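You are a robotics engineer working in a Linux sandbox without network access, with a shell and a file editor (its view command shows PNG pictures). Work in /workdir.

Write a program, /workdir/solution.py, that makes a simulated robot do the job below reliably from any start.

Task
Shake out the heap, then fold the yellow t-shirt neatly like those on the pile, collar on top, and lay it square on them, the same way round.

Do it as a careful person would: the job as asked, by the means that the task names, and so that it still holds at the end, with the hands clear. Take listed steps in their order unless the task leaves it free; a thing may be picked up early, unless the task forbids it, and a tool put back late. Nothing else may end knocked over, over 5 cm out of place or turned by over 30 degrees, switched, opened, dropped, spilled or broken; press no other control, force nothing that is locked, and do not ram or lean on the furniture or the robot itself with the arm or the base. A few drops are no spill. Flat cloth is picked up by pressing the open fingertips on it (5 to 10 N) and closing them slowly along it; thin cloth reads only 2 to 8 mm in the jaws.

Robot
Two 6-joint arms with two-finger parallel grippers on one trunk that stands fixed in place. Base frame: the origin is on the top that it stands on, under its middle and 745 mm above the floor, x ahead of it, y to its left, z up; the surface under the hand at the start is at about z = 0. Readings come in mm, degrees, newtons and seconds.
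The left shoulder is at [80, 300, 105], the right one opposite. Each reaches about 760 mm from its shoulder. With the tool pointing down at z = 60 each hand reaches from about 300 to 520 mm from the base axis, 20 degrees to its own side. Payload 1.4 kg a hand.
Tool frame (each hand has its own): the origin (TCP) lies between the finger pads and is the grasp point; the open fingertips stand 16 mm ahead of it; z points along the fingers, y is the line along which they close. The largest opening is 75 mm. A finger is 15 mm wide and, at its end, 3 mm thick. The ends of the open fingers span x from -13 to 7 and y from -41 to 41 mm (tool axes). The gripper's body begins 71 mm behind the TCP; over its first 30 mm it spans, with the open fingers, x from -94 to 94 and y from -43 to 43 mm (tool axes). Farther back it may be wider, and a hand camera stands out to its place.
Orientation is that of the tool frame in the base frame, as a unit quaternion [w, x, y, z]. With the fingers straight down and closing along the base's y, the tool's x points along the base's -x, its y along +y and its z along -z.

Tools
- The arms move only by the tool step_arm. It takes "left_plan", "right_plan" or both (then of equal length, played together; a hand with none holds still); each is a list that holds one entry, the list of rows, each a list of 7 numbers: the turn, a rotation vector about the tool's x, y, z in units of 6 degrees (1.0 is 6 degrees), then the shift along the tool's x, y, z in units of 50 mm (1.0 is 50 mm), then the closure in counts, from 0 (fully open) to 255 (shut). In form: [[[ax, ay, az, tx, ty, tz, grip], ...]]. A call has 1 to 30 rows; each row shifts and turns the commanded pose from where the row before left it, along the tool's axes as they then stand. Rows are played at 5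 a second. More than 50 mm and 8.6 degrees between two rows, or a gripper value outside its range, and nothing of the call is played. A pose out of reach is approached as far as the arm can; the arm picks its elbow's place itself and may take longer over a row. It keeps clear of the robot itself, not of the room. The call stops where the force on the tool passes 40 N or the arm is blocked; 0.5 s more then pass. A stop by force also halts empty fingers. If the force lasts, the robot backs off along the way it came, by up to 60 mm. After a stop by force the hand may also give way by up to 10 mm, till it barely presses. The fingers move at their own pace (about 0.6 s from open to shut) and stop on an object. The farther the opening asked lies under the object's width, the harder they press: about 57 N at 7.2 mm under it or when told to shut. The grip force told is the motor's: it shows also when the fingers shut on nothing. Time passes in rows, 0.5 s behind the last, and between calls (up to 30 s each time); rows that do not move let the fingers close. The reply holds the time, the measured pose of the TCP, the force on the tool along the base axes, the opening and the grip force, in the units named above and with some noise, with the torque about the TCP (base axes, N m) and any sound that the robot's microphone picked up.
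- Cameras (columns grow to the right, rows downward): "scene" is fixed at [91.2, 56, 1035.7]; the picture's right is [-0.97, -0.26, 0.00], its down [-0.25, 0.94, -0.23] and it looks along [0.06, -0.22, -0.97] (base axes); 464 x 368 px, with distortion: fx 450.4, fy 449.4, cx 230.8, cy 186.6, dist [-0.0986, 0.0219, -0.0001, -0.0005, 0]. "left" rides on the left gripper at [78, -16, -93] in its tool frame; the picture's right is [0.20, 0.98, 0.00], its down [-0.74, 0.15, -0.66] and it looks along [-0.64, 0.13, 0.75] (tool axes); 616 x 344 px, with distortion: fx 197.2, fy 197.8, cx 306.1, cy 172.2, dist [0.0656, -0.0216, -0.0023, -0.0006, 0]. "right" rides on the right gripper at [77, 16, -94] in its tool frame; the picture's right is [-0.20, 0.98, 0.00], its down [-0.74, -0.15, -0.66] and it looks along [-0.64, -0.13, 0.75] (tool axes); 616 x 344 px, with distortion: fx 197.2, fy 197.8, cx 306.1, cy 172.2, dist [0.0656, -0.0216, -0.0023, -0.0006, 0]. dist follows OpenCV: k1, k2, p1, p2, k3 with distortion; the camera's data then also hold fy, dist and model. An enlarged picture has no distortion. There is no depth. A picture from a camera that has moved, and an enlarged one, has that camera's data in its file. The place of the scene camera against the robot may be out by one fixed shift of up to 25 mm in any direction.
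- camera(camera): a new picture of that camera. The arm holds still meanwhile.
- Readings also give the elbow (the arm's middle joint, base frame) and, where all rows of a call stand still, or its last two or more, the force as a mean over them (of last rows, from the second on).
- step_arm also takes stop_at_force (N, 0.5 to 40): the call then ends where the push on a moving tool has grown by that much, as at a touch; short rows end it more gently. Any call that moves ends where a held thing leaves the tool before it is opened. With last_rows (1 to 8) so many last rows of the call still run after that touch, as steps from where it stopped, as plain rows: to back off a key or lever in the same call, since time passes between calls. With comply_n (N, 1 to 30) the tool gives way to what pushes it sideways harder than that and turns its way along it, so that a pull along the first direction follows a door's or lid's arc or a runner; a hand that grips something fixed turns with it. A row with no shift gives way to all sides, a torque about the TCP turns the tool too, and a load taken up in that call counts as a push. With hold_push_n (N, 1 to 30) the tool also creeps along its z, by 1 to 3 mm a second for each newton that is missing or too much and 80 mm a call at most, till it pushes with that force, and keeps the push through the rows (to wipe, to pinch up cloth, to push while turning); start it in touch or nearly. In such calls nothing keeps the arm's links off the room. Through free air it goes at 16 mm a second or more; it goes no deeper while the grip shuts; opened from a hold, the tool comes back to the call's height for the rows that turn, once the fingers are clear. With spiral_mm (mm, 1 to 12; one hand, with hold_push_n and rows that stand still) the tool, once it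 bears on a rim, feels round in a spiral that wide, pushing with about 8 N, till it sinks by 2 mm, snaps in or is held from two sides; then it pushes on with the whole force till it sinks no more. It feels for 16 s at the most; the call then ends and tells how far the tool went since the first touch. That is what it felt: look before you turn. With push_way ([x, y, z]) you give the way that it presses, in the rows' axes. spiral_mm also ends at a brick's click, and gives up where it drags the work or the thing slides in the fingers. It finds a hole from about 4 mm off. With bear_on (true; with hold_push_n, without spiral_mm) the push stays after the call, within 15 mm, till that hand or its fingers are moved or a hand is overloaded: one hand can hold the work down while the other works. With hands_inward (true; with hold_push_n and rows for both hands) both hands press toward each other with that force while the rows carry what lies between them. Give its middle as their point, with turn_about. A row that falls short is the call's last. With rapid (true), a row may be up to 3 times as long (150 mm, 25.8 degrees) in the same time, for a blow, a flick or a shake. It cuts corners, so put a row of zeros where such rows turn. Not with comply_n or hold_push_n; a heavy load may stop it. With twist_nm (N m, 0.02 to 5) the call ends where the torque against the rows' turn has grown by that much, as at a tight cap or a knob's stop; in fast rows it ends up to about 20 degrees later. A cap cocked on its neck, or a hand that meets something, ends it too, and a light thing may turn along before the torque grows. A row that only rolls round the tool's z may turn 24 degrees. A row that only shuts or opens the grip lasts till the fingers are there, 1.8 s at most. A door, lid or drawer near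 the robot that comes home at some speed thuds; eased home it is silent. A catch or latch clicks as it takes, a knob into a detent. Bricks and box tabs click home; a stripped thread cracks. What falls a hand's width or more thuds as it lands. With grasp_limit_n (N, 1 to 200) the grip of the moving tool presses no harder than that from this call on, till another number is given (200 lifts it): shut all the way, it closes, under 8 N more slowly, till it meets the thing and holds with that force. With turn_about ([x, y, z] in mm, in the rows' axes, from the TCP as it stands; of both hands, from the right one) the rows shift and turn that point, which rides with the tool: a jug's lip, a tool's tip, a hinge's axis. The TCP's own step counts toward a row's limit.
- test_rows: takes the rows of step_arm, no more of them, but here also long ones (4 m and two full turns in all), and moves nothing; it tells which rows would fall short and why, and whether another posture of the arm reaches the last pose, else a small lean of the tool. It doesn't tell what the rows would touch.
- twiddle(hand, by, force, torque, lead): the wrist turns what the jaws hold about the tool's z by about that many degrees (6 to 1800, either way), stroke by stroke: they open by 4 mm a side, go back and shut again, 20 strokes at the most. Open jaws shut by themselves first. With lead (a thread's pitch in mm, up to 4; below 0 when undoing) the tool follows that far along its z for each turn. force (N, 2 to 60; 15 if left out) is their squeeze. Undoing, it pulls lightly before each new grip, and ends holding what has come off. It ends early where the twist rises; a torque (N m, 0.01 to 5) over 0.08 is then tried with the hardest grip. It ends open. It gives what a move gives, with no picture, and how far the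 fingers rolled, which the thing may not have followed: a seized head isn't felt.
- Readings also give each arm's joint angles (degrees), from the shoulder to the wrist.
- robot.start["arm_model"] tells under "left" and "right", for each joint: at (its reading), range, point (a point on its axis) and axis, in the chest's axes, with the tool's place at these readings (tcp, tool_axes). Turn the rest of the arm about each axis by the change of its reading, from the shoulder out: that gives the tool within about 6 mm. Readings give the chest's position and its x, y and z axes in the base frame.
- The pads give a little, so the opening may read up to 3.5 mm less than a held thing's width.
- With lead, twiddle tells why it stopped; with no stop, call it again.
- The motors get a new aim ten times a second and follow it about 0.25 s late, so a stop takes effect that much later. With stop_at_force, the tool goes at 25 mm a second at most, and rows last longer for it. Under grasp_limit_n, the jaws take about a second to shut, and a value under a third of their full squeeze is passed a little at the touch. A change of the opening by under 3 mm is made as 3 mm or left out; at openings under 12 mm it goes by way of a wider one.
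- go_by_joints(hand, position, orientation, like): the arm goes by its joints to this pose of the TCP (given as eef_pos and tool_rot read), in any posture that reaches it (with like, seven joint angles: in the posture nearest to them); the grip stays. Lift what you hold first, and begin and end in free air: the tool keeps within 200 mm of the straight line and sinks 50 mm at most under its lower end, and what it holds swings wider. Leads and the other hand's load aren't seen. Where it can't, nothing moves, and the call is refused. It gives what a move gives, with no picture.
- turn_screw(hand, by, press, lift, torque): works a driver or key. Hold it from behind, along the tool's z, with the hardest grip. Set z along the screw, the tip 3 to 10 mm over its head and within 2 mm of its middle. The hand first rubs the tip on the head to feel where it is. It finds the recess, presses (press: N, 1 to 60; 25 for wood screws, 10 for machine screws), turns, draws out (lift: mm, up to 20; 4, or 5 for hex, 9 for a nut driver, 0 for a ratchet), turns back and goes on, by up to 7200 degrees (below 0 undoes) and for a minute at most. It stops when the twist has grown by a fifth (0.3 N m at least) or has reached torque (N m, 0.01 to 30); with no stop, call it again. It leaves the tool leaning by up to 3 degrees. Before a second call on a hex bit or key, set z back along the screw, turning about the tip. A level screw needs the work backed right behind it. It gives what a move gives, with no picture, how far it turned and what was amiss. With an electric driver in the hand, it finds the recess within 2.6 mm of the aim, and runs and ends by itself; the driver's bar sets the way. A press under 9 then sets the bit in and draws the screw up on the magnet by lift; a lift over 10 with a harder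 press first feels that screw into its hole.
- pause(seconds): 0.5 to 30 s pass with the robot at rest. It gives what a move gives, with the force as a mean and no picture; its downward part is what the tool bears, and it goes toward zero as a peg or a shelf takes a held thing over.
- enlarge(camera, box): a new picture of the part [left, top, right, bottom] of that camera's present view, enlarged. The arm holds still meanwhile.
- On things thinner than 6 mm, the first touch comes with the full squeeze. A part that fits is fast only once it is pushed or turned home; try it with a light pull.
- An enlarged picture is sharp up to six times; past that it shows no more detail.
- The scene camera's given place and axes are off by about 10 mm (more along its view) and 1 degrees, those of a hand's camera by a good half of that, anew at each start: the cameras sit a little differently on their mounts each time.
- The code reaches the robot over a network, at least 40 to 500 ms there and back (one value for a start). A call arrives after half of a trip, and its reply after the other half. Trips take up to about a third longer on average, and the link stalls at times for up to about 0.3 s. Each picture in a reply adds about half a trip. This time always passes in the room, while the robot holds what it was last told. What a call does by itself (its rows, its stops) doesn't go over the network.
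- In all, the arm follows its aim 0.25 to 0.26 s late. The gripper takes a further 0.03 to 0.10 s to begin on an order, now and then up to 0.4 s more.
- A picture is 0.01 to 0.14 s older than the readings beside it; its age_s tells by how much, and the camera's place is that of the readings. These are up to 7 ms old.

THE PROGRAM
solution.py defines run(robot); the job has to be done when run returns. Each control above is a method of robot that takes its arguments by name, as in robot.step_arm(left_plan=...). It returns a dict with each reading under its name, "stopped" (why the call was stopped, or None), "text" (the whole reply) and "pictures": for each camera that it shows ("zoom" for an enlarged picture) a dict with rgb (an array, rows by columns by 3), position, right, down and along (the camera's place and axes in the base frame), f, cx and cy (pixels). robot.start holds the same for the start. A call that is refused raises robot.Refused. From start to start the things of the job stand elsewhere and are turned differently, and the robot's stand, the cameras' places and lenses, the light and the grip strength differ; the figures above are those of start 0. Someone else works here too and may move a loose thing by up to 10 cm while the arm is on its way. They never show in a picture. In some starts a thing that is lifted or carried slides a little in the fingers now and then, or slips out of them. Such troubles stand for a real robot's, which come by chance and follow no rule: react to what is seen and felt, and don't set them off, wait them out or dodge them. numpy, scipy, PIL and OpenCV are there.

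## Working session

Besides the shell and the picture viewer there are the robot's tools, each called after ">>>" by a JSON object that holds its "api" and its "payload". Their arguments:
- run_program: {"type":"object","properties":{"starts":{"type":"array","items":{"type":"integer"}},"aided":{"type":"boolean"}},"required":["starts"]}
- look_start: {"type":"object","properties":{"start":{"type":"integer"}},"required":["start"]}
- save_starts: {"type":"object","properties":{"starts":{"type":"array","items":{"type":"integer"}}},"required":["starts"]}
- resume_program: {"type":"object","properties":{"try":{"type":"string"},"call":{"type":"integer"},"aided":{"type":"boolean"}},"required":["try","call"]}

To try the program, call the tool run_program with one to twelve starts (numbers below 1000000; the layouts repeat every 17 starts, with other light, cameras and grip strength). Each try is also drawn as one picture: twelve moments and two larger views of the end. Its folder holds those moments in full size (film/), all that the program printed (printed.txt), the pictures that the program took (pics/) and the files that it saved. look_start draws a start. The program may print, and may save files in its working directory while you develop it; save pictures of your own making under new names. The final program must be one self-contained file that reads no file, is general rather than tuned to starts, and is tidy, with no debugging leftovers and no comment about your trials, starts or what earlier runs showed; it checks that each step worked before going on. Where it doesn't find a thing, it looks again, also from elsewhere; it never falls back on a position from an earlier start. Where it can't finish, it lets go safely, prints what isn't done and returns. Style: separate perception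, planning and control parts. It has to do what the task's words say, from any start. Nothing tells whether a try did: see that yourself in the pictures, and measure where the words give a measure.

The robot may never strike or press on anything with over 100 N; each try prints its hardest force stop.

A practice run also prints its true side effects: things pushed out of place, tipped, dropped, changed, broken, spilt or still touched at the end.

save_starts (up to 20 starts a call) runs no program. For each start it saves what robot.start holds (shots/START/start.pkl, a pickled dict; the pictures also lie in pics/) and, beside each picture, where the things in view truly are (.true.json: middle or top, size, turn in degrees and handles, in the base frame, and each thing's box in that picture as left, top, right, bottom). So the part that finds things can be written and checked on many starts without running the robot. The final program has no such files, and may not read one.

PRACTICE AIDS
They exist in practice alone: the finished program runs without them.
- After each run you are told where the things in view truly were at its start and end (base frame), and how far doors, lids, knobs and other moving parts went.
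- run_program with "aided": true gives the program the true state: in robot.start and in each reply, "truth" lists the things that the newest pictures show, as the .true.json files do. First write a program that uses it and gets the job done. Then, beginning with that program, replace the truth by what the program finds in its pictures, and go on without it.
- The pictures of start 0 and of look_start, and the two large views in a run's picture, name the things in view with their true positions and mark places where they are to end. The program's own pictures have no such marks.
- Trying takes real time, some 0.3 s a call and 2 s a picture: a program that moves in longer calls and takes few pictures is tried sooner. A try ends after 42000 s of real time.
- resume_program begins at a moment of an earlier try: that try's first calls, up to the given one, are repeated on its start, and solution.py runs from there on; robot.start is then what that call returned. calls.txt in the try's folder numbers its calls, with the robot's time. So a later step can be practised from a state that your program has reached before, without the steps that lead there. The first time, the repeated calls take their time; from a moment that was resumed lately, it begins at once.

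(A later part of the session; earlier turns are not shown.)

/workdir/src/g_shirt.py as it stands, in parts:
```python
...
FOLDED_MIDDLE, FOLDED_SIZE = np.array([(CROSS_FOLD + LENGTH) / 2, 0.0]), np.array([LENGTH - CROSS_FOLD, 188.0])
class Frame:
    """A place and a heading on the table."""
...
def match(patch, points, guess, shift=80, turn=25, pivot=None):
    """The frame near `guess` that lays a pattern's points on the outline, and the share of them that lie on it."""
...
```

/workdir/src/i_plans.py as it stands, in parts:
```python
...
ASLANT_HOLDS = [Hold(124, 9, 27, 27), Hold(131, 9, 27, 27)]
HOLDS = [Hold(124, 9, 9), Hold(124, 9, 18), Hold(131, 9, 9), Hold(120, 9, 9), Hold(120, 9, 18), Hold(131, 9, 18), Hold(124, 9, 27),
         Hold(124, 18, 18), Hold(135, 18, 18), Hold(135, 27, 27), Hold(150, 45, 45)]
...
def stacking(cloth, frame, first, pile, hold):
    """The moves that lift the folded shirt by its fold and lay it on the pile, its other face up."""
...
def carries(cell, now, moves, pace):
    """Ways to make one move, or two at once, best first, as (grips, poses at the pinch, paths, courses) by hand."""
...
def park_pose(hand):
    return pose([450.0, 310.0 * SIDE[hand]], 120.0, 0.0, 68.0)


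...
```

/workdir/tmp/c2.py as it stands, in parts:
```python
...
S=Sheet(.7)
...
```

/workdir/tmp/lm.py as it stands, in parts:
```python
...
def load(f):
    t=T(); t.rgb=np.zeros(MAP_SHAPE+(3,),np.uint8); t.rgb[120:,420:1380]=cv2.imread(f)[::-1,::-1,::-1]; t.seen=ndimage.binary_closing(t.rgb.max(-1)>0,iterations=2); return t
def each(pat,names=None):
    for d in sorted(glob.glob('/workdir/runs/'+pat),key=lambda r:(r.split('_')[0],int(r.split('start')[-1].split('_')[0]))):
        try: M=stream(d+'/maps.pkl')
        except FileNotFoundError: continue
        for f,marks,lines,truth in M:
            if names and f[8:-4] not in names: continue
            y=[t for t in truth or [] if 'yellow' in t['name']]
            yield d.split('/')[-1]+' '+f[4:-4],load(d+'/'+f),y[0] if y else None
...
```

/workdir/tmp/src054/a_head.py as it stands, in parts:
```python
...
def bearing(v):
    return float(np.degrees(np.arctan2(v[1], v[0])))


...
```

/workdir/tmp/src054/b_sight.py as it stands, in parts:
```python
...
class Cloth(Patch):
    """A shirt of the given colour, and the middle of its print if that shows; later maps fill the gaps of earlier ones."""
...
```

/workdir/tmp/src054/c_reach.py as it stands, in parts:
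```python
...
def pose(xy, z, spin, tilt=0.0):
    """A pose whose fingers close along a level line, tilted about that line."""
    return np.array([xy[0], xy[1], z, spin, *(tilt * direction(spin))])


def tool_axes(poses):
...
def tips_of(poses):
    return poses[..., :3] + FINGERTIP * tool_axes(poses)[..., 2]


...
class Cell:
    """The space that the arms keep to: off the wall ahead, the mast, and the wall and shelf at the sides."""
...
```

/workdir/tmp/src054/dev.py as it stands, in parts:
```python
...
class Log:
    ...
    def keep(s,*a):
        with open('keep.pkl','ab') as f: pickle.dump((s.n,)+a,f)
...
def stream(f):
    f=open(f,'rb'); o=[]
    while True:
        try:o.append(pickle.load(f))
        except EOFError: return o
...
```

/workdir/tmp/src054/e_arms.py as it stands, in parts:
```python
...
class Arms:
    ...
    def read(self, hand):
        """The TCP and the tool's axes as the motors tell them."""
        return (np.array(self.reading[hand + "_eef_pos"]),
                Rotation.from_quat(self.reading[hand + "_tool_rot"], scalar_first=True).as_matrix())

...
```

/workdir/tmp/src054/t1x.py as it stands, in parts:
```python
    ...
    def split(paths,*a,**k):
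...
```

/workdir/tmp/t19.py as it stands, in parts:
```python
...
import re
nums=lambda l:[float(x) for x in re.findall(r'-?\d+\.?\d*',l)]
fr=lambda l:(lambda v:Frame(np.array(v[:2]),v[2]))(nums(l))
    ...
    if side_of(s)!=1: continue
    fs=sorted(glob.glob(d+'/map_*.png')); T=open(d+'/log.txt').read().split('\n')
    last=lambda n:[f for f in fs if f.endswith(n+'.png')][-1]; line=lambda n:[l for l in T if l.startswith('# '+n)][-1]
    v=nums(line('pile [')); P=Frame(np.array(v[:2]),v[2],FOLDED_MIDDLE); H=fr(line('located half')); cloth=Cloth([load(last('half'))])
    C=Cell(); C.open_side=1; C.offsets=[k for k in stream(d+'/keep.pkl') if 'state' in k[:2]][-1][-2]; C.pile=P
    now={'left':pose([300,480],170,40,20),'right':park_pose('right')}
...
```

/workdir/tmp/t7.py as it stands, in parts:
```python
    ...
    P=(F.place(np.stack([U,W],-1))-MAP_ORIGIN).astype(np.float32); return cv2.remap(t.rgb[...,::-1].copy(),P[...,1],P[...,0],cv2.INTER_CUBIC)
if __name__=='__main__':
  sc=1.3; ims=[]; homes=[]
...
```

```bash
cd /workdir/tmp; cat > t20.py <<'E'
from lm import *
from i_plans import *
import re
nums=lambda l:[float(x) for x in re.findall(r'-?\d+\.?\d*',l)]
fr=lambda l:(lambda v:Frame(np.array(v[:2]),v[2]))(nums(l))
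def case(name):
    d='/workdir/runs/'+name.replace('_','_start')
    fs=sorted(glob.glob(d+'/map_*.png')); T=open(d+'/log.txt').read().split('\n')
    last=lambda n:[f for f in fs if f.endswith(n+'.png')][-1]; line=lambda n:[l for l in T if l.startswith('# '+n)][-1]
    v=nums(line('pile [')); P=Frame(np.array(v[:2]),v[2],FOLDED_MIDDLE); H=fr(line('located half')); cloth=Cloth([load(last('half'))])
    C=Cell(); C.open_side=1; C.offsets=[k for k in stream(d+'/keep.pkl') if 'state' in k[:2]][-1][-2]; C.pile=P
    return C,cloth,H,P,np.array(nums(line('take'))).reshape(4,6)
now={'left':pose([300,480],170,40,20),'right':park_pose('right')}
def show(w):
    L,R=w[2]['left'],w[2]['right']; a,b=tips_of(L),tips_of(R)
    for k in range(0,len(L),2):
        h=bearing((b-a)[k,:2]); o=f'{k:2d} z{a[k,2]:4.0f} h{h:4.0f} '
        for p in (L[k],R[k]):
            A=Rotation.from_euler('z',-h,degrees=True).as_matrix()@tool_axes(p)
            # in-plane tilt (about the closing line), twist (closing line off the cloth's normal), cant
            o+=f'| tilt {np.degrees(np.arcsin(A[0,2])):4.0f} twist {np.degrees(np.arcsin(-A[0,1])):4.0f} cant {np.degrees(np.arctan2(A[1,2],-A[2,2])):4.0f} '
        print(o)
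if __name__=='__main__':
  for name,holds in (('052_262',(HOLDS[0],ASLANT_HOLDS[0])),('052_269',(HOLDS[1],ASLANT_HOLDS[0])),('053_275',ASLANT_HOLDS[:1]),('053_278',ASLANT_HOLDS[:1])):
    C,cloth,H,P,t=case(name)
    for hold in holds:
        w=next(carries(C,now,stacking(cloth,H,-1,P,hold),45.),None); print(name,hold,[tips_of(p).round() for p in w[1].values()]); show(w)
E
python t20.py; python - <<'E'
import re,glob,numpy as np
nums=lambda l:[float(x) for x in re.findall(r'-?\d+\.?\d*',l)]
R=[]
for run in '040 042 044 045 046 052 053'.split():
  for d in sorted(glob.glob(f'/workdir/runs/{run}_start*')):
    s=int(d.split('start')[-1])
    if s%17 not in (3,4,6,7,9,10,14,16): continue
    T=open(d+'/log.txt').read().split('\n'); line=lambda n:[l for l in T if re.match('# '+n,l)][-1]
    t=np.array(nums(line('take'))).reshape(4,6); H=nums(line('located half')); S=nums(line('located (sidehang|rehang)'))
    R.append((round(np.hypot(*(t[1,:2]-[60,-300]))),run,s,t[1,:2].tolist(),H[2],'hang x',round(S[0]+210*np.cos(np.radians(S[2]))),'y',S[1],line('located (sidehang|rehang)').split()[2],'ln',round(np.hypot(*t[0,4:])),'PLEAT' if s in (269,254,211,231,245,264,262,196,197,261,235) else ''))
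for r in sorted(R): print(*r)
E
```

```text
052_262 Hold(span=124, first=9, other=9, other_least=-27.0) [array([236., -69.,   4.]), array([360., -61.,   0.])]
 0 z   4 h   4 | tilt   46 twist    3 cant  -10 | tilt   -6 twist   -8 cant  -14 
 2 z  40 h   7 | tilt   50 twist   -3 cant  -21 | tilt   -6 twist  -12 cant    7 
 4 z  69 h   9 | tilt   49 twist   -5 cant  -21 | tilt   -5 twist  -14 cant   30 
 6 z  97 h  11 | tilt   49 twist   -6 cant  -21 | tilt    3 twist  -12 cant   55 
 8 z 130 h  11 | tilt   49 twist   -6 cant  -20 | tilt   17 twist   -0 cant   75 
10 z 207 h  11 | tilt   44 twist  -12 cant  -37 | tilt   28 twist   15 cant   93 
12 z 278 h  11 | tilt   43 twist  -13 cant  -38 | tilt   37 twist   30 cant  107 
14 z 278 h  -3 | tilt   52 twist   -5 cant  -12 | tilt   21 twist   16 cant  103 
16 z 276 h -16 | tilt   46 twist   -0 cant    7 | tilt    7 twist    2 cant  102 
18 z 276 h -29 | tilt   45 twist    2 cant   16 | tilt   -8 twist  -14 cant   95 
20 z 276 h -37 | tilt   45 twist    3 cant   19 | tilt  -30 twist  -26 cant   83 
22 z 276 h -50 | tilt   44 twist    4 cant   25 | tilt  -43 twist  -24 cant   72 
24 z 276 h -62 | tilt   43 twist    5 cant   29 | tilt  -41 twist  -18 cant   62 
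26 z 239 h -69 | tilt   42 twist    6 cant   34 | tilt  -35 twist  -11 cant   52 
28 z 185 h -70 | tilt   41 twist    7 cant   39 | tilt  -42 twist   -7 cant   40 
30 z 151 h -71 | tilt   40 twist    7 cant   43 | tilt  -46 twist   -8 cant   44 
32 z 103 h -71 | tilt   39 twist    7 cant   47 | tilt  -44 twist   -6 cant   47 
34 z  71 h -71 | tilt   38 twist    8 cant   50 | tilt  -45 twist  -10 cant   53 
052_262 Hold(span=124, first=9, other=27, other_least=27) [array([236., -69.,   3.]), array([360., -61.,   1.])]
 0 z   3 h   4 | tilt   42 twist    4 cant  -10 | tilt    8 twist  -28 cant  -20 
 2 z  29 h   5 | tilt   47 twist    1 cant  -12 | tilt    1 twist  -28 cant   -6 
 4 z  52 h   7 | tilt   47 twist   -0 cant  -13 | tilt   -4 twist  -29 cant   10 
 6 z  80 h  10 | tilt   47 twist   -3 cant  -13 | tilt   -4 twist  -31 cant   36 
 8 z 111 h  11 | tilt   46 twist   -4 cant  -15 | tilt    7 twist  -26 cant   61 
10 z 155 h  12 | tilt   42 twist  -10 cant  -29 | tilt   23 twist   -9 cant   80 
12 z 220 h  12 | tilt   40 twist  -13 cant  -37 | tilt   31 twist    6 cant   95 
14 z 278 h  11 | tilt   40 twist  -13 cant  -37 | tilt   39 twist   21 cant  106 
16 z 278 h  -2 | tilt   49 twist   -7 cant  -17 | tilt   24 twist    9 cant  105 
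18 z 276 h -15 | tilt   45 twist   -2 cant    4 | tilt   13 twist   -1 cant  102 
20 z 276 h -29 | tilt   43 twist    1 cant   15 | tilt    6 twist   -7 cant  104 
22 z 276 h -41 | tilt   43 twist    2 cant   20 | tilt   -1 twist  -14 cant  101 
24 z 276 h -54 | tilt   43 twist    2 cant   25 | tilt   -9 twist  -17 cant   98 
26 z 276 h -67 | tilt   43 twist    4 cant   30 | tilt  -21 twist  -17 cant   88 
28 z 229 h -68 | tilt   42 twist    5 cant   34 | tilt  -28 twist  -14 cant   67 
30 z 185 h -70 | tilt   41 twist    6 cant   38 | tilt  -36 twist  -11 cant   54 
32 z 151 h -70 | tilt   40 twist    7 cant   42 | tilt  -36 twist  -11 cant   59 
34 z 103 h -70 | tilt   39 twist    7 cant   47 | tilt  -27 twist   -3 cant   56 
36 z  71 h -71 | tilt   38 twist    8 cant   50 | tilt  -21 twist   -0 cant   47 
052_269 Hold(span=124, first=9, other=18, other_least=-27.0) [array([236., -66.,   3.]), array([360., -68.,   0.])]
 0 z   3 h  -1 | tilt   42 twist    4 cant  -10 | tilt   -4 twist  -17 cant  -14 
 2 z  39 h   1 | tilt   45 twist    1 cant  -11 | tilt   -7 twist  -20 cant    7 
 4 z  64 h   3 | tilt   41 twist   -0 cant  -11 | tilt   -9 twist  -22 cant   27 
 6 z  93 h   5 | tilt   41 twist   -2 cant  -11 | tilt   -0 twist  -21 cant   53 
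 8 z 129 h   6 | tilt   40 twist   -4 cant  -14 | tilt   14 twist   -9 cant   75 
10 z 198 h   7 | tilt   37 twist  -10 cant  -30 | tilt   27 twist   10 cant   94 
12 z 274 h   6 | tilt   36 twist  -11 cant  -32 | tilt   31 twist   21 cant  105 
14 z 274 h  -6 | tilt   43 twist   -8 cant  -17 | tilt   19 twist   12 cant  104 
16 z 273 h -19 | tilt   44 twist   -2 cant    2 | tilt    6 twist   -1 cant  102 
18 z 273 h -32 | tilt   41 twist    1 cant   15 | tilt   -3 twist  -10 cant  100 
20 z 273 h -45 | tilt   41 twist    2 cant   20 | tilt  -11 twist  -15 cant   97 
22 z 273 h -57 | tilt   40 twist    2 cant   25 | tilt  -20 twist  -19 cant   92 
24 z 273 h -70 | tilt   40 twist    3 cant   30 | tilt  -28 twist  -17 cant   83 
26 z 200 h -72 | tilt   38 twist    5 cant   36 | tilt  -36 twist  -10 cant   55 
28 z 166 h -72 | tilt   37 twist    6 cant   40 | tilt  -40 twist   -8 cant   54 
30 z 126 h -72 | tilt   36 twist    6 cant   44 | tilt  -37 twist   -5 cant   55 
32 z  87 h -73 | tilt   35 twist    6 cant   48 | tilt  -31 twist    2 cant   48 
052_269 Hold(span=124, first=9, other=27, other_least=27) [array([236., -66.,   3.]), array([360., -68.,   0.])]
 0 z   3 h  -1 | tilt   34 twist    5 cant  -11 | tilt   -7 twist  -26 cant  -13 
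 2 z  23 h   1 | tilt   38 twist    2 cant  -12 | tilt  -12 twist  -28 cant    4 
 4 z  58 h   3 | tilt   39 twist    0 cant  -12 | tilt  -10 twist  -31 cant   24 
 6 z  98 h   5 | tilt   39 twist   -2 cant  -11 | tilt   -4 twist  -31 cant   50 
 8 z 129 h   6 | tilt   39 twist   -3 cant  -13 | tilt    9 twist  -22 cant   72 
10 z 176 h   6 | tilt   37 twist   -8 cant  -26 | tilt   25 twist   -4 cant   87 
12 z 216 h   6 | tilt   37 twist  -10 cant  -30 | tilt   32 twist   10 cant  100 
14 z 275 h   6 | tilt   37 twist  -11 cant  -32 | tilt   34 twist   15 cant  103 
16 z 274 h  -6 | tilt   44 twist   -7 cant  -17 | tilt   20 twist    4 cant  104 
18 z 274 h -20 | tilt   43 twist   -2 cant    4 | tilt   11 twist   -3 cant  102 
20 z 273 h -32 | tilt   37 twist    1 cant   14 | tilt    2 twist  -12 cant  100 
22 z 273 h -45 | tilt   37 twist    1 cant   19 | tilt   -4 twist  -17 cant   98 
24 z 273 h -57 | tilt   38 twist    2 cant   24 | tilt  -12 twist  -18 cant   94 
26 z 273 h -70 | tilt   37 twist    3 cant   30 | tilt  -27 twist  -17 cant   84 
28 z 199 h -72 | tilt   37 twist    4 cant   35 | tilt  -31 twist   -9 cant   58 
30 z 166 h -72 | tilt   36 twist    5 cant   39 | tilt  -33 twist   -8 cant   60 
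32 z 126 h -72 | tilt   36 twist    5 cant   43 | tilt  -33 twist   -5 cant   58 
34 z  87 h -73 | tilt   35 twist    6 cant   47 | tilt  -25 twist   -1 cant   53 
053_275 Hold(span=124, first=9, other=27, other_least=27) [array([231., -65.,   3.]), array([355., -73.,   1.])]
 0 z   3 h  -3 | tilt   30 twist    5 cant  -11 | tilt  -14 twist  -25 cant   -9 
 2 z  38 h  -1 | tilt   35 twist    2 cant  -11 | tilt  -15 twist  -29 cant   11 
 4 z  81 h   1 | tilt   35 twist    0 cant  -10 | tilt  -14 twist  -32 cant   36 
 6 z 114 h   2 | tilt   35 twist   -1 cant  -10 | tilt   -4 twist  -31 cant   60 
 8 z 146 h   3 | tilt   35 twist   -4 cant  -16 | tilt   13 twist  -18 cant   76 
10 z 204 h   4 | tilt   34 twist   -8 cant  -26 | tilt   26 twist    0 cant   92 
12 z 275 h   4 | tilt   37 twist  -10 cant  -29 | tilt   28 twist   10 cant  102 
14 z 274 h  -9 | tilt   39 twist   -7 cant  -17 | tilt   19 twist    3 cant  103 
16 z 274 h -22 | tilt   41 twist   -2 cant    1 | tilt   12 twist   -1 cant  104 
18 z 273 h -35 | tilt   36 twist    2 cant   19 | tilt    1 twist  -13 cant  100 
20 z 272 h -46 | tilt   32 twist    0 cant   19 | tilt   -5 twist  -18 cant   99 
22 z 272 h -59 | tilt   31 twist    1 cant   24 | tilt  -15 twist  -21 cant   93 
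24 z 272 h -71 | tilt   31 twist    1 cant   29 | tilt  -30 twist  -18 cant   82 
26 z 199 h -73 | tilt   30 twist    3 cant   34 | tilt  -36 twist   -8 cant   49 
28 z 165 h -74 | tilt   29 twist    4 cant   38 | tilt  -43 twist   -5 cant   42 
30 z 125 h -74 | tilt   29 twist    3 cant   43 | tilt  -44 twist   -5 cant   48 
32 z  86 h -74 | tilt   28 twist    3 cant   46 | tilt  -41 twist   -6 cant   49 
053_278 Hold(span=124, first=9, other=27, other_least=27) [array([231., -60.,   3.]), array([355., -56.,   0.])]
 0 z   3 h   2 | tilt   34 twist    5 cant  -11 | tilt   -7 twist  -26 cant  -13 
 2 z  40 h   4 | tilt   43 twist    1 cant  -13 | tilt   -7 twist  -29 cant    7 
 4 z  77 h   6 | tilt   40 twist   -0 cant  -11 | tilt  -10 twist  -31 cant   28 
 6 z 115 h   7 | tilt   39 twist   -2 cant  -11 | tilt   -4 twist  -31 cant   54 
 8 z 146 h   9 | tilt   38 twist   -5 cant  -18 | tilt    9 twist  -21 cant   74 
10 z 188 h   9 | tilt   36 twist   -8 cant  -27 | tilt   26 twist   -2 cant   89 
12 z 242 h   9 | tilt   36 twist  -10 cant  -30 | tilt   33 twist   13 cant  101 
14 z 276 h   3 | tilt   39 twist  -10 cant  -27 | tilt   30 twist   14 cant  104 
16 z 275 h -10 | tilt   44 twist   -4 cant   -6 | tilt   18 twist    3 cant  104 
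18 z 274 h -22 | tilt   39 twist   -1 cant    7 | tilt   11 twist   -1 cant  105 
20 z 274 h -35 | tilt   37 twist    1 cant   17 | tilt    4 twist   -8 cant  103 
22 z 274 h -46 | tilt   38 twist    2 cant   22 | tilt   -2 twist  -13 cant  100 
24 z 274 h -58 | tilt   38 twist    2 cant   26 | tilt  -11 twist  -15 cant   93 
26 z 253 h -65 | tilt   37 twist    3 cant   31 | tilt  -23 twist  -15 cant   71 
28 z 200 h -66 | tilt   37 twist    5 cant   35 | tilt  -32 twist  -12 cant   53 
30 z 166 h -67 | tilt   36 twist    5 cant   39 | tilt  -34 twist  -12 cant   57 
32 z 126 h -67 | tilt   36 twist    5 cant   43 | tilt  -30 twist   -9 cant   58 
34 z  87 h -67 | tilt   35 twist    6 cant   48 | tilt  -24 twist   -3 cant   51 
370 046 247 [346.2, -65.8] -92.8 hang x 301 y 189.4 rehang ln 28 
371 046 252 [349.5, -68.1] -90.4 hang x 300 y 177.8 sidehang ln 35 
371 053 271 [357.8, -78.2] -95.0 hang x 294 y 169.1 sidehang ln 31 
374 044 231 [356.7, -72.8] -89.5 hang x 300 y 179.1 sidehang ln 43 PLEAT
375 040 203 [361.4, -76.3] -95.7 hang x 300 y 180.2 sidehang ln 35 
375 044 228 [357.0, -71.8] -91.4 hang x 312 y 179.1 sidehang ln 35 
376 040 190 [350.8, -61.9] -88.5 hang x 303 y 181.0 sidehang ln 43 
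376 042 213 [356.2, -67.6] -88.4 hang x 306 y 186.0 sidehang ln 39 
377 053 275 [358.8, -70.2] -93.3 hang x 306 y 187.4 sidehang ln 32 
378 042 210 [350.6, -58.4] -89.2 hang x 302 y 184.7 rehang ln 32 
379 044 224 [356.6, -64.2] -90.9 hang x 305 y 185.6 sidehang ln 42 
380 052 259 [353.5, -58.9] -86.8 hang x 300 y 178.6 sidehang ln 46 
381 042 207 [360.1, -65.3] -91.6 hang x 304 y 177.5 rehang ln 31 
382 052 264 [364.8, -69.0] -93.2 hang x 312 y 182.9 sidehang ln 43 PLEAT
382 052 265 [363.2, -67.2] -90.2 hang x 305 y 180.2 rehang ln 46 
383 040 194 [366.4, -69.6] -93.7 hang x 315 y 190.5 sidehang ln 46 
383 052 269 [360.7, -63.2] -90.9 hang x 309 y 189.6 sidehang ln 42 PLEAT
383 053 276 [359.2, -60.9] -91.1 hang x 306 y 185.8 rehang ln 35 
383 053 279 [361.5, -63.4] -92.3 hang x 307 y 188.1 sidehang ln 35 
384 044 227 [361.8, -63.3] -91.6 hang x 306 y 182.8 rehang ln 46 
384 045 241 [364.7, -67.1] -92.5 hang x 306 y 183.6 sidehang ln 39 
386 045 242 [365.0, -63.6] -93.7 hang x 305 y 188.9 rehang ln 35 
387 042 208 [367.7, -64.9] -92.8 hang x 312 y 188.0 sidehang ln 39 
387 045 245 [364.9, -61.1] -88.4 hang x 315 y 177.9 rehang ln 43 PLEAT
387 046 258 [366.7, -63.7] -92.0 hang x 316 y 190.6 rehang ln 46 
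387 053 278 [357.4, -52.3] -88.5 hang x 309 y 190.2 sidehang ln 35 
387 053 282 [367.0, -64.8] -90.8 hang x 313 y 181.1 sidehang ln 46 
388 040 197 [372.0, -69.3] -95.1 hang x 305 y 182.0 rehang ln 46 PLEAT
388 044 230 [366.6, -61.7] -93.7 hang x 313 y 184.6 rehang ln 35 
388 052 262 [362.2, -57.2] -86.3 hang x 306 y 174.6 rehang ln 46 PLEAT
389 042 211 [368.9, -62.8] -88.7 hang x 311 y 181.5 rehang ln 42 PLEAT
389 046 254 [368.7, -63.6] -92.2 hang x 311 y 181.0 rehang ln 43 PLEAT
391 042 218 [367.9, -59.3] -91.1 hang x 317 y 189.6 sidehang ln 46 
391 044 225 [369.9, -62.1] -90.2 hang x 310 y 179.9 sidehang ln 46 
391 045 244 [372.7, -65.9] -93.6 hang x 313 y 186.1 sidehang ln 46 
393 045 237 [371.3, -59.5] -91.0 hang x 312 y 187.1 sidehang ln 46 
393 046 248 [365.7, -53.4] -86.6 hang x 318 y 184.7 rehang ln 46 
394 040 196 [374.6, -63.5] -95.5 hang x 312 y 185.6 sidehang ln 46 PLEAT
397 040 191 [382.6, -68.1] -94.7 hang x 314 y 182.2 rehang ln 46 
397 052 261 [385.4, -72.7] -80.5 hang x 324 y 193.6 rehang ln 46 PLEAT
398 040 193 [384.6, -69.2] -96.5 hang x 313 y 183.7 rehang ln 46 
399 045 235 [372.5, -51.9] -86.8 hang x 320 y 189.8 rehang ln 46 PLEAT
```

```bash
cd /workdir; ls; wc -l src/*.py; grep -n "BY_FOLD\|292\b\|336" src/*.py
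```

```text
pics
runs
shots
solution.py
src
start0
tmp
    65 src/a_head.py
   178 src/b_sight.py
   345 src/c_reach.py
    41 src/ctl0.py
   157 src/d_calib.py
    89 src/dev.py
   132 src/e_arms.py
   189 src/f_station.py
   165 src/g_shirt.py
   284 src/h_moves.py
   688 src/i_plans.py
   329 src/j_job.py
    30 src/kin.py
    15 src/resume.py
    63 src/t1exp.py
    28 src/t1x.py
    38 src/x_ops.py
  2836 total
src/i_plans.py:396:BY_FOLD_LINE = Lay(222, 243, -12, stroke=150, slant=-3.0, sweep=180)
src/i_plans.py:397:BY_FOLD = Lay(200, 248, -10, stroke=170, slant=-3.0, sweep=190)
src/j_job.py:118:            self.handler.shake_out([fold_edge_grips(self.cloth, self.frame, -side, slack) for slack in (18, 36)], self.cloth, BY_FOLD)
src/j_job.py:121:                                    for inset in (15, 24, 35, 50)], self.cloth, BY_FOLD_LINE)
src/j_job.py:122:        return self.locate(without_corner(pattern([-side]), side), Frame([316, 192 * side], (BY_FOLD.slant - 90) * side))
src/j_job.py:132:            if covers(self.cloth, self.frame, marks, self.cell.open_side) and 292 < self.frame.place([CROSS_FOLD, 0])[0] < 336:
```

```bash
cd /workdir; cat src/j_job.py
```

```text
from h_moves import *
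# =============================================================================
# The job
# =============================================================================

PACKET_TOP = PILE_TOP + 28.0
SURVEY_FIT, FLAT_FIT, FOLDED_FIT = 0.8, 0.62, 0.45
EDGE_TOLERANCE, SIZE_TOLERANCE, ATTEMPTS = 33.0, 38.0, 2
NEAT_BULGE, WORST_BULGE = 14.0, 45.0


class Job:
    def __init__(self, robot):
        self.station = Station(robot)
        self.handler = Handler(self.station)
        self.arms, self.cell = self.station.arms, self.station.cell
        self.cloth = self.shape = self.frame = self.fit = None
        self.pile_hand = self.home = self.pile = None
        self.top, self.surveys, self.first_side = (pink, PILE_TOP), [9, 7], 0.0

    def prepare(self):
        self.pile_hand, glimpsed = self.station.spot_pile()
        self.cell.open_side = SIDE[self.pile_hand]
        area, centre = patch_in(self.station.view_from_above(self.pile_hand, glimpsed), *self.top)
        place = centre if area else glimpsed
        self.station.robot.note('pile at', glimpsed, area, centre)  # DEV
        self.station.calibrate(place)
        self.pile = self.find_pile(place)

    def locate(self, shape, guess, shift=80, turn=25):
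        """Looks at the shirt, which should have this shape, and tells how well it has."""
        self.cloth, self.shape = self.station.look(15.0 if shape is FOLDED else 4.0), shape
        self.frame, self.fit = match(self.cloth, shape, guess, shift, turn)
        self.station.robot.show(None, self.cloth.rgb, [], [self.cloth.outline, self.frame.place(shape)])  # DEV
        self.station.robot.note('located', self.station.robot.name, self.frame.origin, round(self.frame.heading, 1), round(self.fit, 2), self.cloth.area)  # DEV
        return self.fit

    def stage(self, number, name):  # DEV
        self.station.robot.stage, self.station.robot.name, self.station.robot.probing = number, name, bool(number)  # DEV
# DEV
    @staticmethod
    def check(fine, trouble):
        if not fine:
            raise Untidy(trouble)

    def insist(self, step, *arguments):
        """Takes a step; where the fingers miss the cloth, looks again and repeats it."""
        for _ in range(3):
            try:
                return step(*arguments)
            except Missed as trouble:
                self.station.robot.note('Missed', trouble)  # DEV
                if self.frame:
                    self.locate(self.shape, self.frame, 110, 15)
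        return step(*arguments)

    def turns_over(self):
        """Whether the shirt has to be spread face up: the hands cannot turn it right round later, to face like the pile."""
        return abs(self.pile.heading) < 90

    def hang_by_tips(self, skirt, askew):
        self.cloth, self.frame = self.station.look(), None
        self.station.robot.show('heap', self.cloth.rgb, [grip.point for grip in tip_grips(self.cloth, skirt, askew)[0].values()])  # DEV
        self.handler.shake_out(tip_grips(self.cloth, skirt, askew), self.cloth, BY_CUFFS)
        return self.locate(pattern(end=295), Frame([480, 45 * self.cell.open_side], 180))

    def hang_by_hem(self):
        """A shirt that is to be folded where it lands is drawn as near as can be, so that its collar stays on the table."""
        lay = BY_HEM._replace(x=BY_HEM.x + 15 * self.turns_over())
        self.handler.shake_out([hem_grips(self.cloth, self.frame, slack) for slack in ((9, -27), (54, -63))], self.cloth, lay)
        return self.locate(pattern(), Frame([lay.x - 20, 0], lay.slant * self.cell.open_side))

    def hang_by_flank(self):
        side, hands = self.cell.open_side, (self.pile_hand, OTHER[self.pile_hand])
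        self.handler.shake_out([dict(zip(hands, flank_grips(self.cloth, self.frame, side)))], self.cloth, BY_FLANK)
        self.locate(SKIRT, Frame([340, 120 * side], -90 * side))

    def survey(self):
        if self.surveys and match(self.cloth, SKIRT, self.frame, 0, 0)[1] > SURVEY_FIT:
            self.station.survey(self.cloth, self.frame, self.surveys.pop(0))
            self.locate(self.shape, self.frame, 30, 5)

    def spread_out(self):
        """Shakes the shirt out by its tips until its hem shows, and then by the hem until all of it lies flat and smooth."""
        askew = False
        for number in range(10):
            if number >= V.get('hangs', 10): break  # DEV
            skirt = self.frame and find_skirt(self.cloth, self.frame)
            try:
                if skirt:
                    self.shape, self.frame = SKIRT, skirt
                    self.survey()
                    self.stage('1', 'hem')  # DEV
                    with contextlib.suppress(NoWay, Missed):
                        if self.insist(self.hang_by_hem) < FLAT_FIT or abs(self.frame.heading) > 12:
                            continue
                        skirt = self.frame
                        if (self.cloth.flower is not None) != self.turns_over():
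                            self.stage('', 'flank')  # DEV
                            self.insist(self.hang_by_flank)
                            continue
                        if V.pop('creased', 0): self.stage('', 'cuff'); self.insist(self.hang_by_tips, skirt, askew); continue  # DEV
                        gaping = number < 3 and self.turns_over() and hem_gapes(self.cloth, self.frame)
                        if number > 4 or not (gaping or is_creased(self.cloth, self.frame)):
                            return self.survey()
                self.stage('', 'cuff')  # DEV
                self.insist(self.hang_by_tips, skirt, askew)
                askew = True
            except Slipped:
                self.station.robot.note('Slipped')  # DEV
                self.frame, askew = None, False
        raise Setback("the shirt does not come to lie flat")

    def hang_by_side(self, folded):
        """Lays the shirt out face down, hanging from the line of its first fold, or from that fold if it is there."""
        side, hands = self.cell.open_side, (self.pile_hand, OTHER[self.pile_hand])
        if folded:
            self.handler.shake_out([fold_edge_grips(self.cloth, self.frame, -side, slack) for slack in (18, 36)], self.cloth, BY_FOLD)
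        else:
            self.handler.shake_out([dict(zip(hands, fold_line_grips(self.cloth, self.frame, side, inset)))
                                    for inset in (15, 24, 35, 50)], self.cloth, BY_FOLD_LINE)
        return self.locate(without_corner(pattern([-side]), side), Frame([316, 192 * side], (BY_FOLD.slant - 90) * side))

    def turn_over(self):
        """Hangs the shirt up by one side, and again by the fold that this gives while it does not lie spread in its place."""
        self.stage('2', 'sidehang')  # DEV
        for number in range(3):
            self.check(self.insist(self.hang_by_side, number > 0) > FOLDED_FIT, "the shirt did not land flat when it was turned over")
            self.stage(f'2{"abcd"[number]}', 'rehang')  # DEV
            if number < V.get('rehang', 0): continue  # DEV
            marks = SPREAD_MARKS if number else SPREAD_MARKS + [COLLAR_MARK]
            if covers(self.cloth, self.frame, marks, self.cell.open_side) and 292 < self.frame.place([CROSS_FOLD, 0])[0] < 336:
                return

    def fold_side(self, side, shape):
        """Folds in what sticks out on one side, with both hands at once if they can, and looks for the shape that gives."""
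        moves = side_fold(self.cloth, self.frame, side, self.first_side)
        if not moves:
            return
        try:
            self.handler.carry([moves], self.cloth, 40.0, gently=True)
        except NoWay:
            self.station.robot.note('one by one')  # DEV
            for move in moves:
                self.handler.carry([[move]], self.cloth, 40.0, gently=True)
        self.locate(shape, self.frame, 20, 5)

    def fold_sides(self):
        """Folds both sides over the back; a shirt that lies face up is turned over with the first of them."""
        side = self.first_side = self.cell.open_side * (1 if self.cloth.flower is None else -1)
        if self.cloth.flower is None:
            self.stage('2', 'side')  # DEV
            self.insist(self.fold_side, side, without_fold(side))
        else:
            self.turn_over()
        self.stage('3', 'side')  # DEV
        self.insist(self.fold_side, -side, STRIP)
        self.stage('', 'tuck')  # DEV
        for loose in (side, -side):
            with contextlib.suppress(NoWay, Missed):
                self.insist(self.fold_side, loose, STRIP)
        self.check(self.fit > FOLDED_FIT, "the sides are not folded in straight")

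    def fold_across(self):
        self.handler.carry(cross_folds(self.cloth, self.frame, self.first_side), self.cloth)
        self.check(self.locate(FOLDED, self.frame, 40, 10) > FOLDED_FIT, "the hem did not come to lie on the shoulders")
        self.station.robot.note('packet', np.ptp(self.frame.local(self.cloth.outline), axis=0))  # DEV

    def see_top(self, place):
        colour, z = self.top
        return self.station.look_at_pile(self.pile_hand, place, colour, z - 6)

    def find_pile(self, place):
        """The frame of the pile that stands near a place."""
        for _ in range(3):
            top = self.see_top(place)
            if np.linalg.norm(top.centre - place) < 30:
                break
            place = top.centre
        pile, fit = folded_frame(top, self.pile)
        self.station.robot.show('pile', top.rgb, [top.flower], [top.outline, pile.place(PILED)])  # DEV
        self.station.robot.note('pile', pile.place(FOLDED_MIDDLE), round(pile.heading, 1), round(fit, 2), top.area, pile.local(top.flower), self.station.robot.things())  # DEV
        return pile

    def way_onto(self, pile):
        """Moves by which the hands can lay the shirt on a pile that stands there, or None."""
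        self.cell.pile = pile
        options = (stacking(self.cloth, self.frame, self.first_side, pile, hold) for hold in holds_for(self.frame))
        return next((moves for moves in options if any(carries(self.cell, self.arms.now, moves, 45.0))), None)

    def off_home(self):
        """How far the pile stands from where it belongs."""
        return np.linalg.norm(self.pile.place(FOLDED_MIDDLE) - self.home.place(FOLDED_MIDDLE)) if self.home else 0.0

    def slide_pile(self, goal):
        self.cell.pile = None
        path, self.pile = dragging(self.cell, self.pile_hand, self.pile, goal), goal
        self.pile = self.find_pile(self.handler.drag(self.pile_hand, path))

    def fetch_pile(self):
        """Slides the pile to where both hands reach it."""
        self.pile = self.find_pile(self.pile.place(FOLDED_MIDDLE))
        self.home = self.home or self.pile
        for goal in itertools.islice(filter(self.way_onto, pile_places(self.cloth, self.frame, self.first_side, self.pile)), 3):
            self.station.robot.note('goal', goal.place(FOLDED_MIDDLE), goal.heading)  # DEV
            self.slide_pile(goal)
            if self.way_onto(self.pile):
                return
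        raise NoWay("there is no place where both hands reach the pile")

    def lay_on(self):
        self.check(self.fit > FOLDED_FIT, "the folded shirt has come apart")
        moves = self.way_onto(self.pile)
        if not moves:
            raise NoWay("the hands cannot take the shirt to the pile")
        self.handler.carry([moves], self.cloth)
        self.top = (yellow, PACKET_TOP)

    def square_up(self):
        """Tucks in the lower half where it has sprung out, on the side that was folded first; gives the shirt as it then lies."""
        place, side = self.pile.place(FOLDED_MIDDLE), self.first_side
        top = self.see_top(place)
        for _ in range(2):
            u, line, excess = bulge(top, self.pile, side)
            excess = V.get('tuck') or excess  # DEV
            if NEAT_BULGE < excess < WORST_BULGE:
                self.station.robot.show('before', top.rgb, [], [top.outline, self.pile.place(PILED)])  # DEV
                self.station.robot.note('bulge', side, round(u), round(line), round(excess))  # DEV
                with contextlib.suppress(NoWay):
                    self.handler.tuck(tucks(self.cell, self.pile, side, u, line, excess))
                    top = self.see_top(place)
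        return top

    def lies_square(self, top):
        """Whether the shirt lies face up and square on the pile."""
        self.station.robot.show('top', top.rgb, [], [top.outline, self.pile.place(PILED)])  # DEV
        self.station.robot.note('margins', margins(top, self.pile), top.flower is not None and self.pile.local(top.flower), self.station.robot.things())  # DEV
        self.station.robot.close_ups(self)  # DEV
        beyond = margins(top, self.pile)
        return top.flower is not None and abs(beyond).max() < EDGE_TOLERANCE and abs(beyond[:2] + beyond[2:]).max() < SIZE_TOLERANCE

    def return_pile(self):
        """Pushes the board back to its place stroke by stroke, and looks after each where the top shirt has got to."""
        self.cell.pile = None
        outline = self.pile.local(self.see_top(self.pile.place(FOLDED_MIDDLE)).outline[::8])
        for _ in range(9):
            if self.off_home() < 22:
                break
            strokes = push_strokes(self.pile, waypoint(self.pile, self.home))
            try:
                self.pile = guess = self.handler.push(pushes(self.cell, (self.pile_hand, OTHER[self.pile_hand]), strokes))
            except NoWay:
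                self.station.robot.trace()  # DEV
                break
            top = self.see_top(guess.place(FOLDED_MIDDLE))
            seen, fit = match(top, outline, Frame(top.centre, guess.heading, outline.mean(0)), 20, 30)
            if fit > FLAT_FIT or np.linalg.norm(top.centre - guess.place(outline.mean(0))) > 90:
                self.pile = seen
            self.station.robot.show('back', top.rgb, [], [top.outline, self.pile.place(outline)])  # DEV
            self.station.robot.note('back', guess.place(FOLDED_MIDDLE), round(guess.heading), '->', self.pile.place(FOLDED_MIDDLE), round(self.pile.heading), round(fit, 2), self.station.robot.things())  # DEV
        self.station.robot.close_ups(self, 'home')  # DEV
        if self.off_home() > 40 or abs(wrap(self.pile.heading - self.home.heading)) > 25:
            raise Setback("the pile is not quite back in its place")

    def attempt(self):
        self.spread_out()
        self.fold_sides()
        self.stage('4', 'half')  # DEV
        self.insist(self.fold_across)
        self.fetch_pile()
        self.stage('5', 'half')  # DEV
        self.insist(self.lay_on)
        self.check(self.lies_square(self.square_up()), "the shirt does not lie square on the pile")

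    def clear_pile(self):
        """Draws the yellow shirt off the pile."""
        self.cell.pile, self.top, place = self.pile, (yellow, PILE_TOP), self.pile.place(FOLDED_MIDDLE)
        for _ in range(6):
            cloth = self.see_top(place)
            self.station.robot.show('clear', cloth.rgb, [], [cloth.outline, self.pile.place(PILED)])  # DEV
            options = clearing(cloth, self.pile, self.cell.open_side)
            if not options:
                break
            with contextlib.suppress(Missed):
                self.handler.carry(options, cloth)
        self.top = (pink, PILE_TOP)
        self.pile = self.find_pile(place)

    def start_over(self):
        """Leaves the shirt on the table, and the pile out of the way."""
        self.handler.put_down()
        self.frame = None
        self.stage('', 'over')  # DEV
        if self.off_home() > 40:
            self.clear_pile()
            self.slide_pile(self.home)
        self.cell.pile = None

    def do(self):
        self.prepare()
        for attempts_left in reversed(range(ATTEMPTS)):
            try:
                return self.attempt()
            except Setback as trouble:
                self.station.robot.note('Setback', trouble)  # DEV
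                self.station.robot.trace()  # DEV
                if V.get('once'): raise  # DEV
                if not attempts_left:
                    raise
                print(f"Starting over: {trouble}.")
            self.start_over()

    def tidy_up(self):
        self.handler.put_down()
        if V.get('stay'): return  # DEV
        if self.off_home() > 22:
            self.return_pile()


def run(robot):
    job, troubles = Job(robot), []
    robot.job(job)  # DEV
    for part in (job.do, job.tidy_up, job.station.withdraw):
        try:
            part()
        except (Setback, robot.Refused) as trouble:
            robot.trace()  # DEV
            troubles.append(str(trouble))
    print(f"Not done: {'; '.join(troubles)}." if troubles else "The shirt lies folded on the pile.")
```

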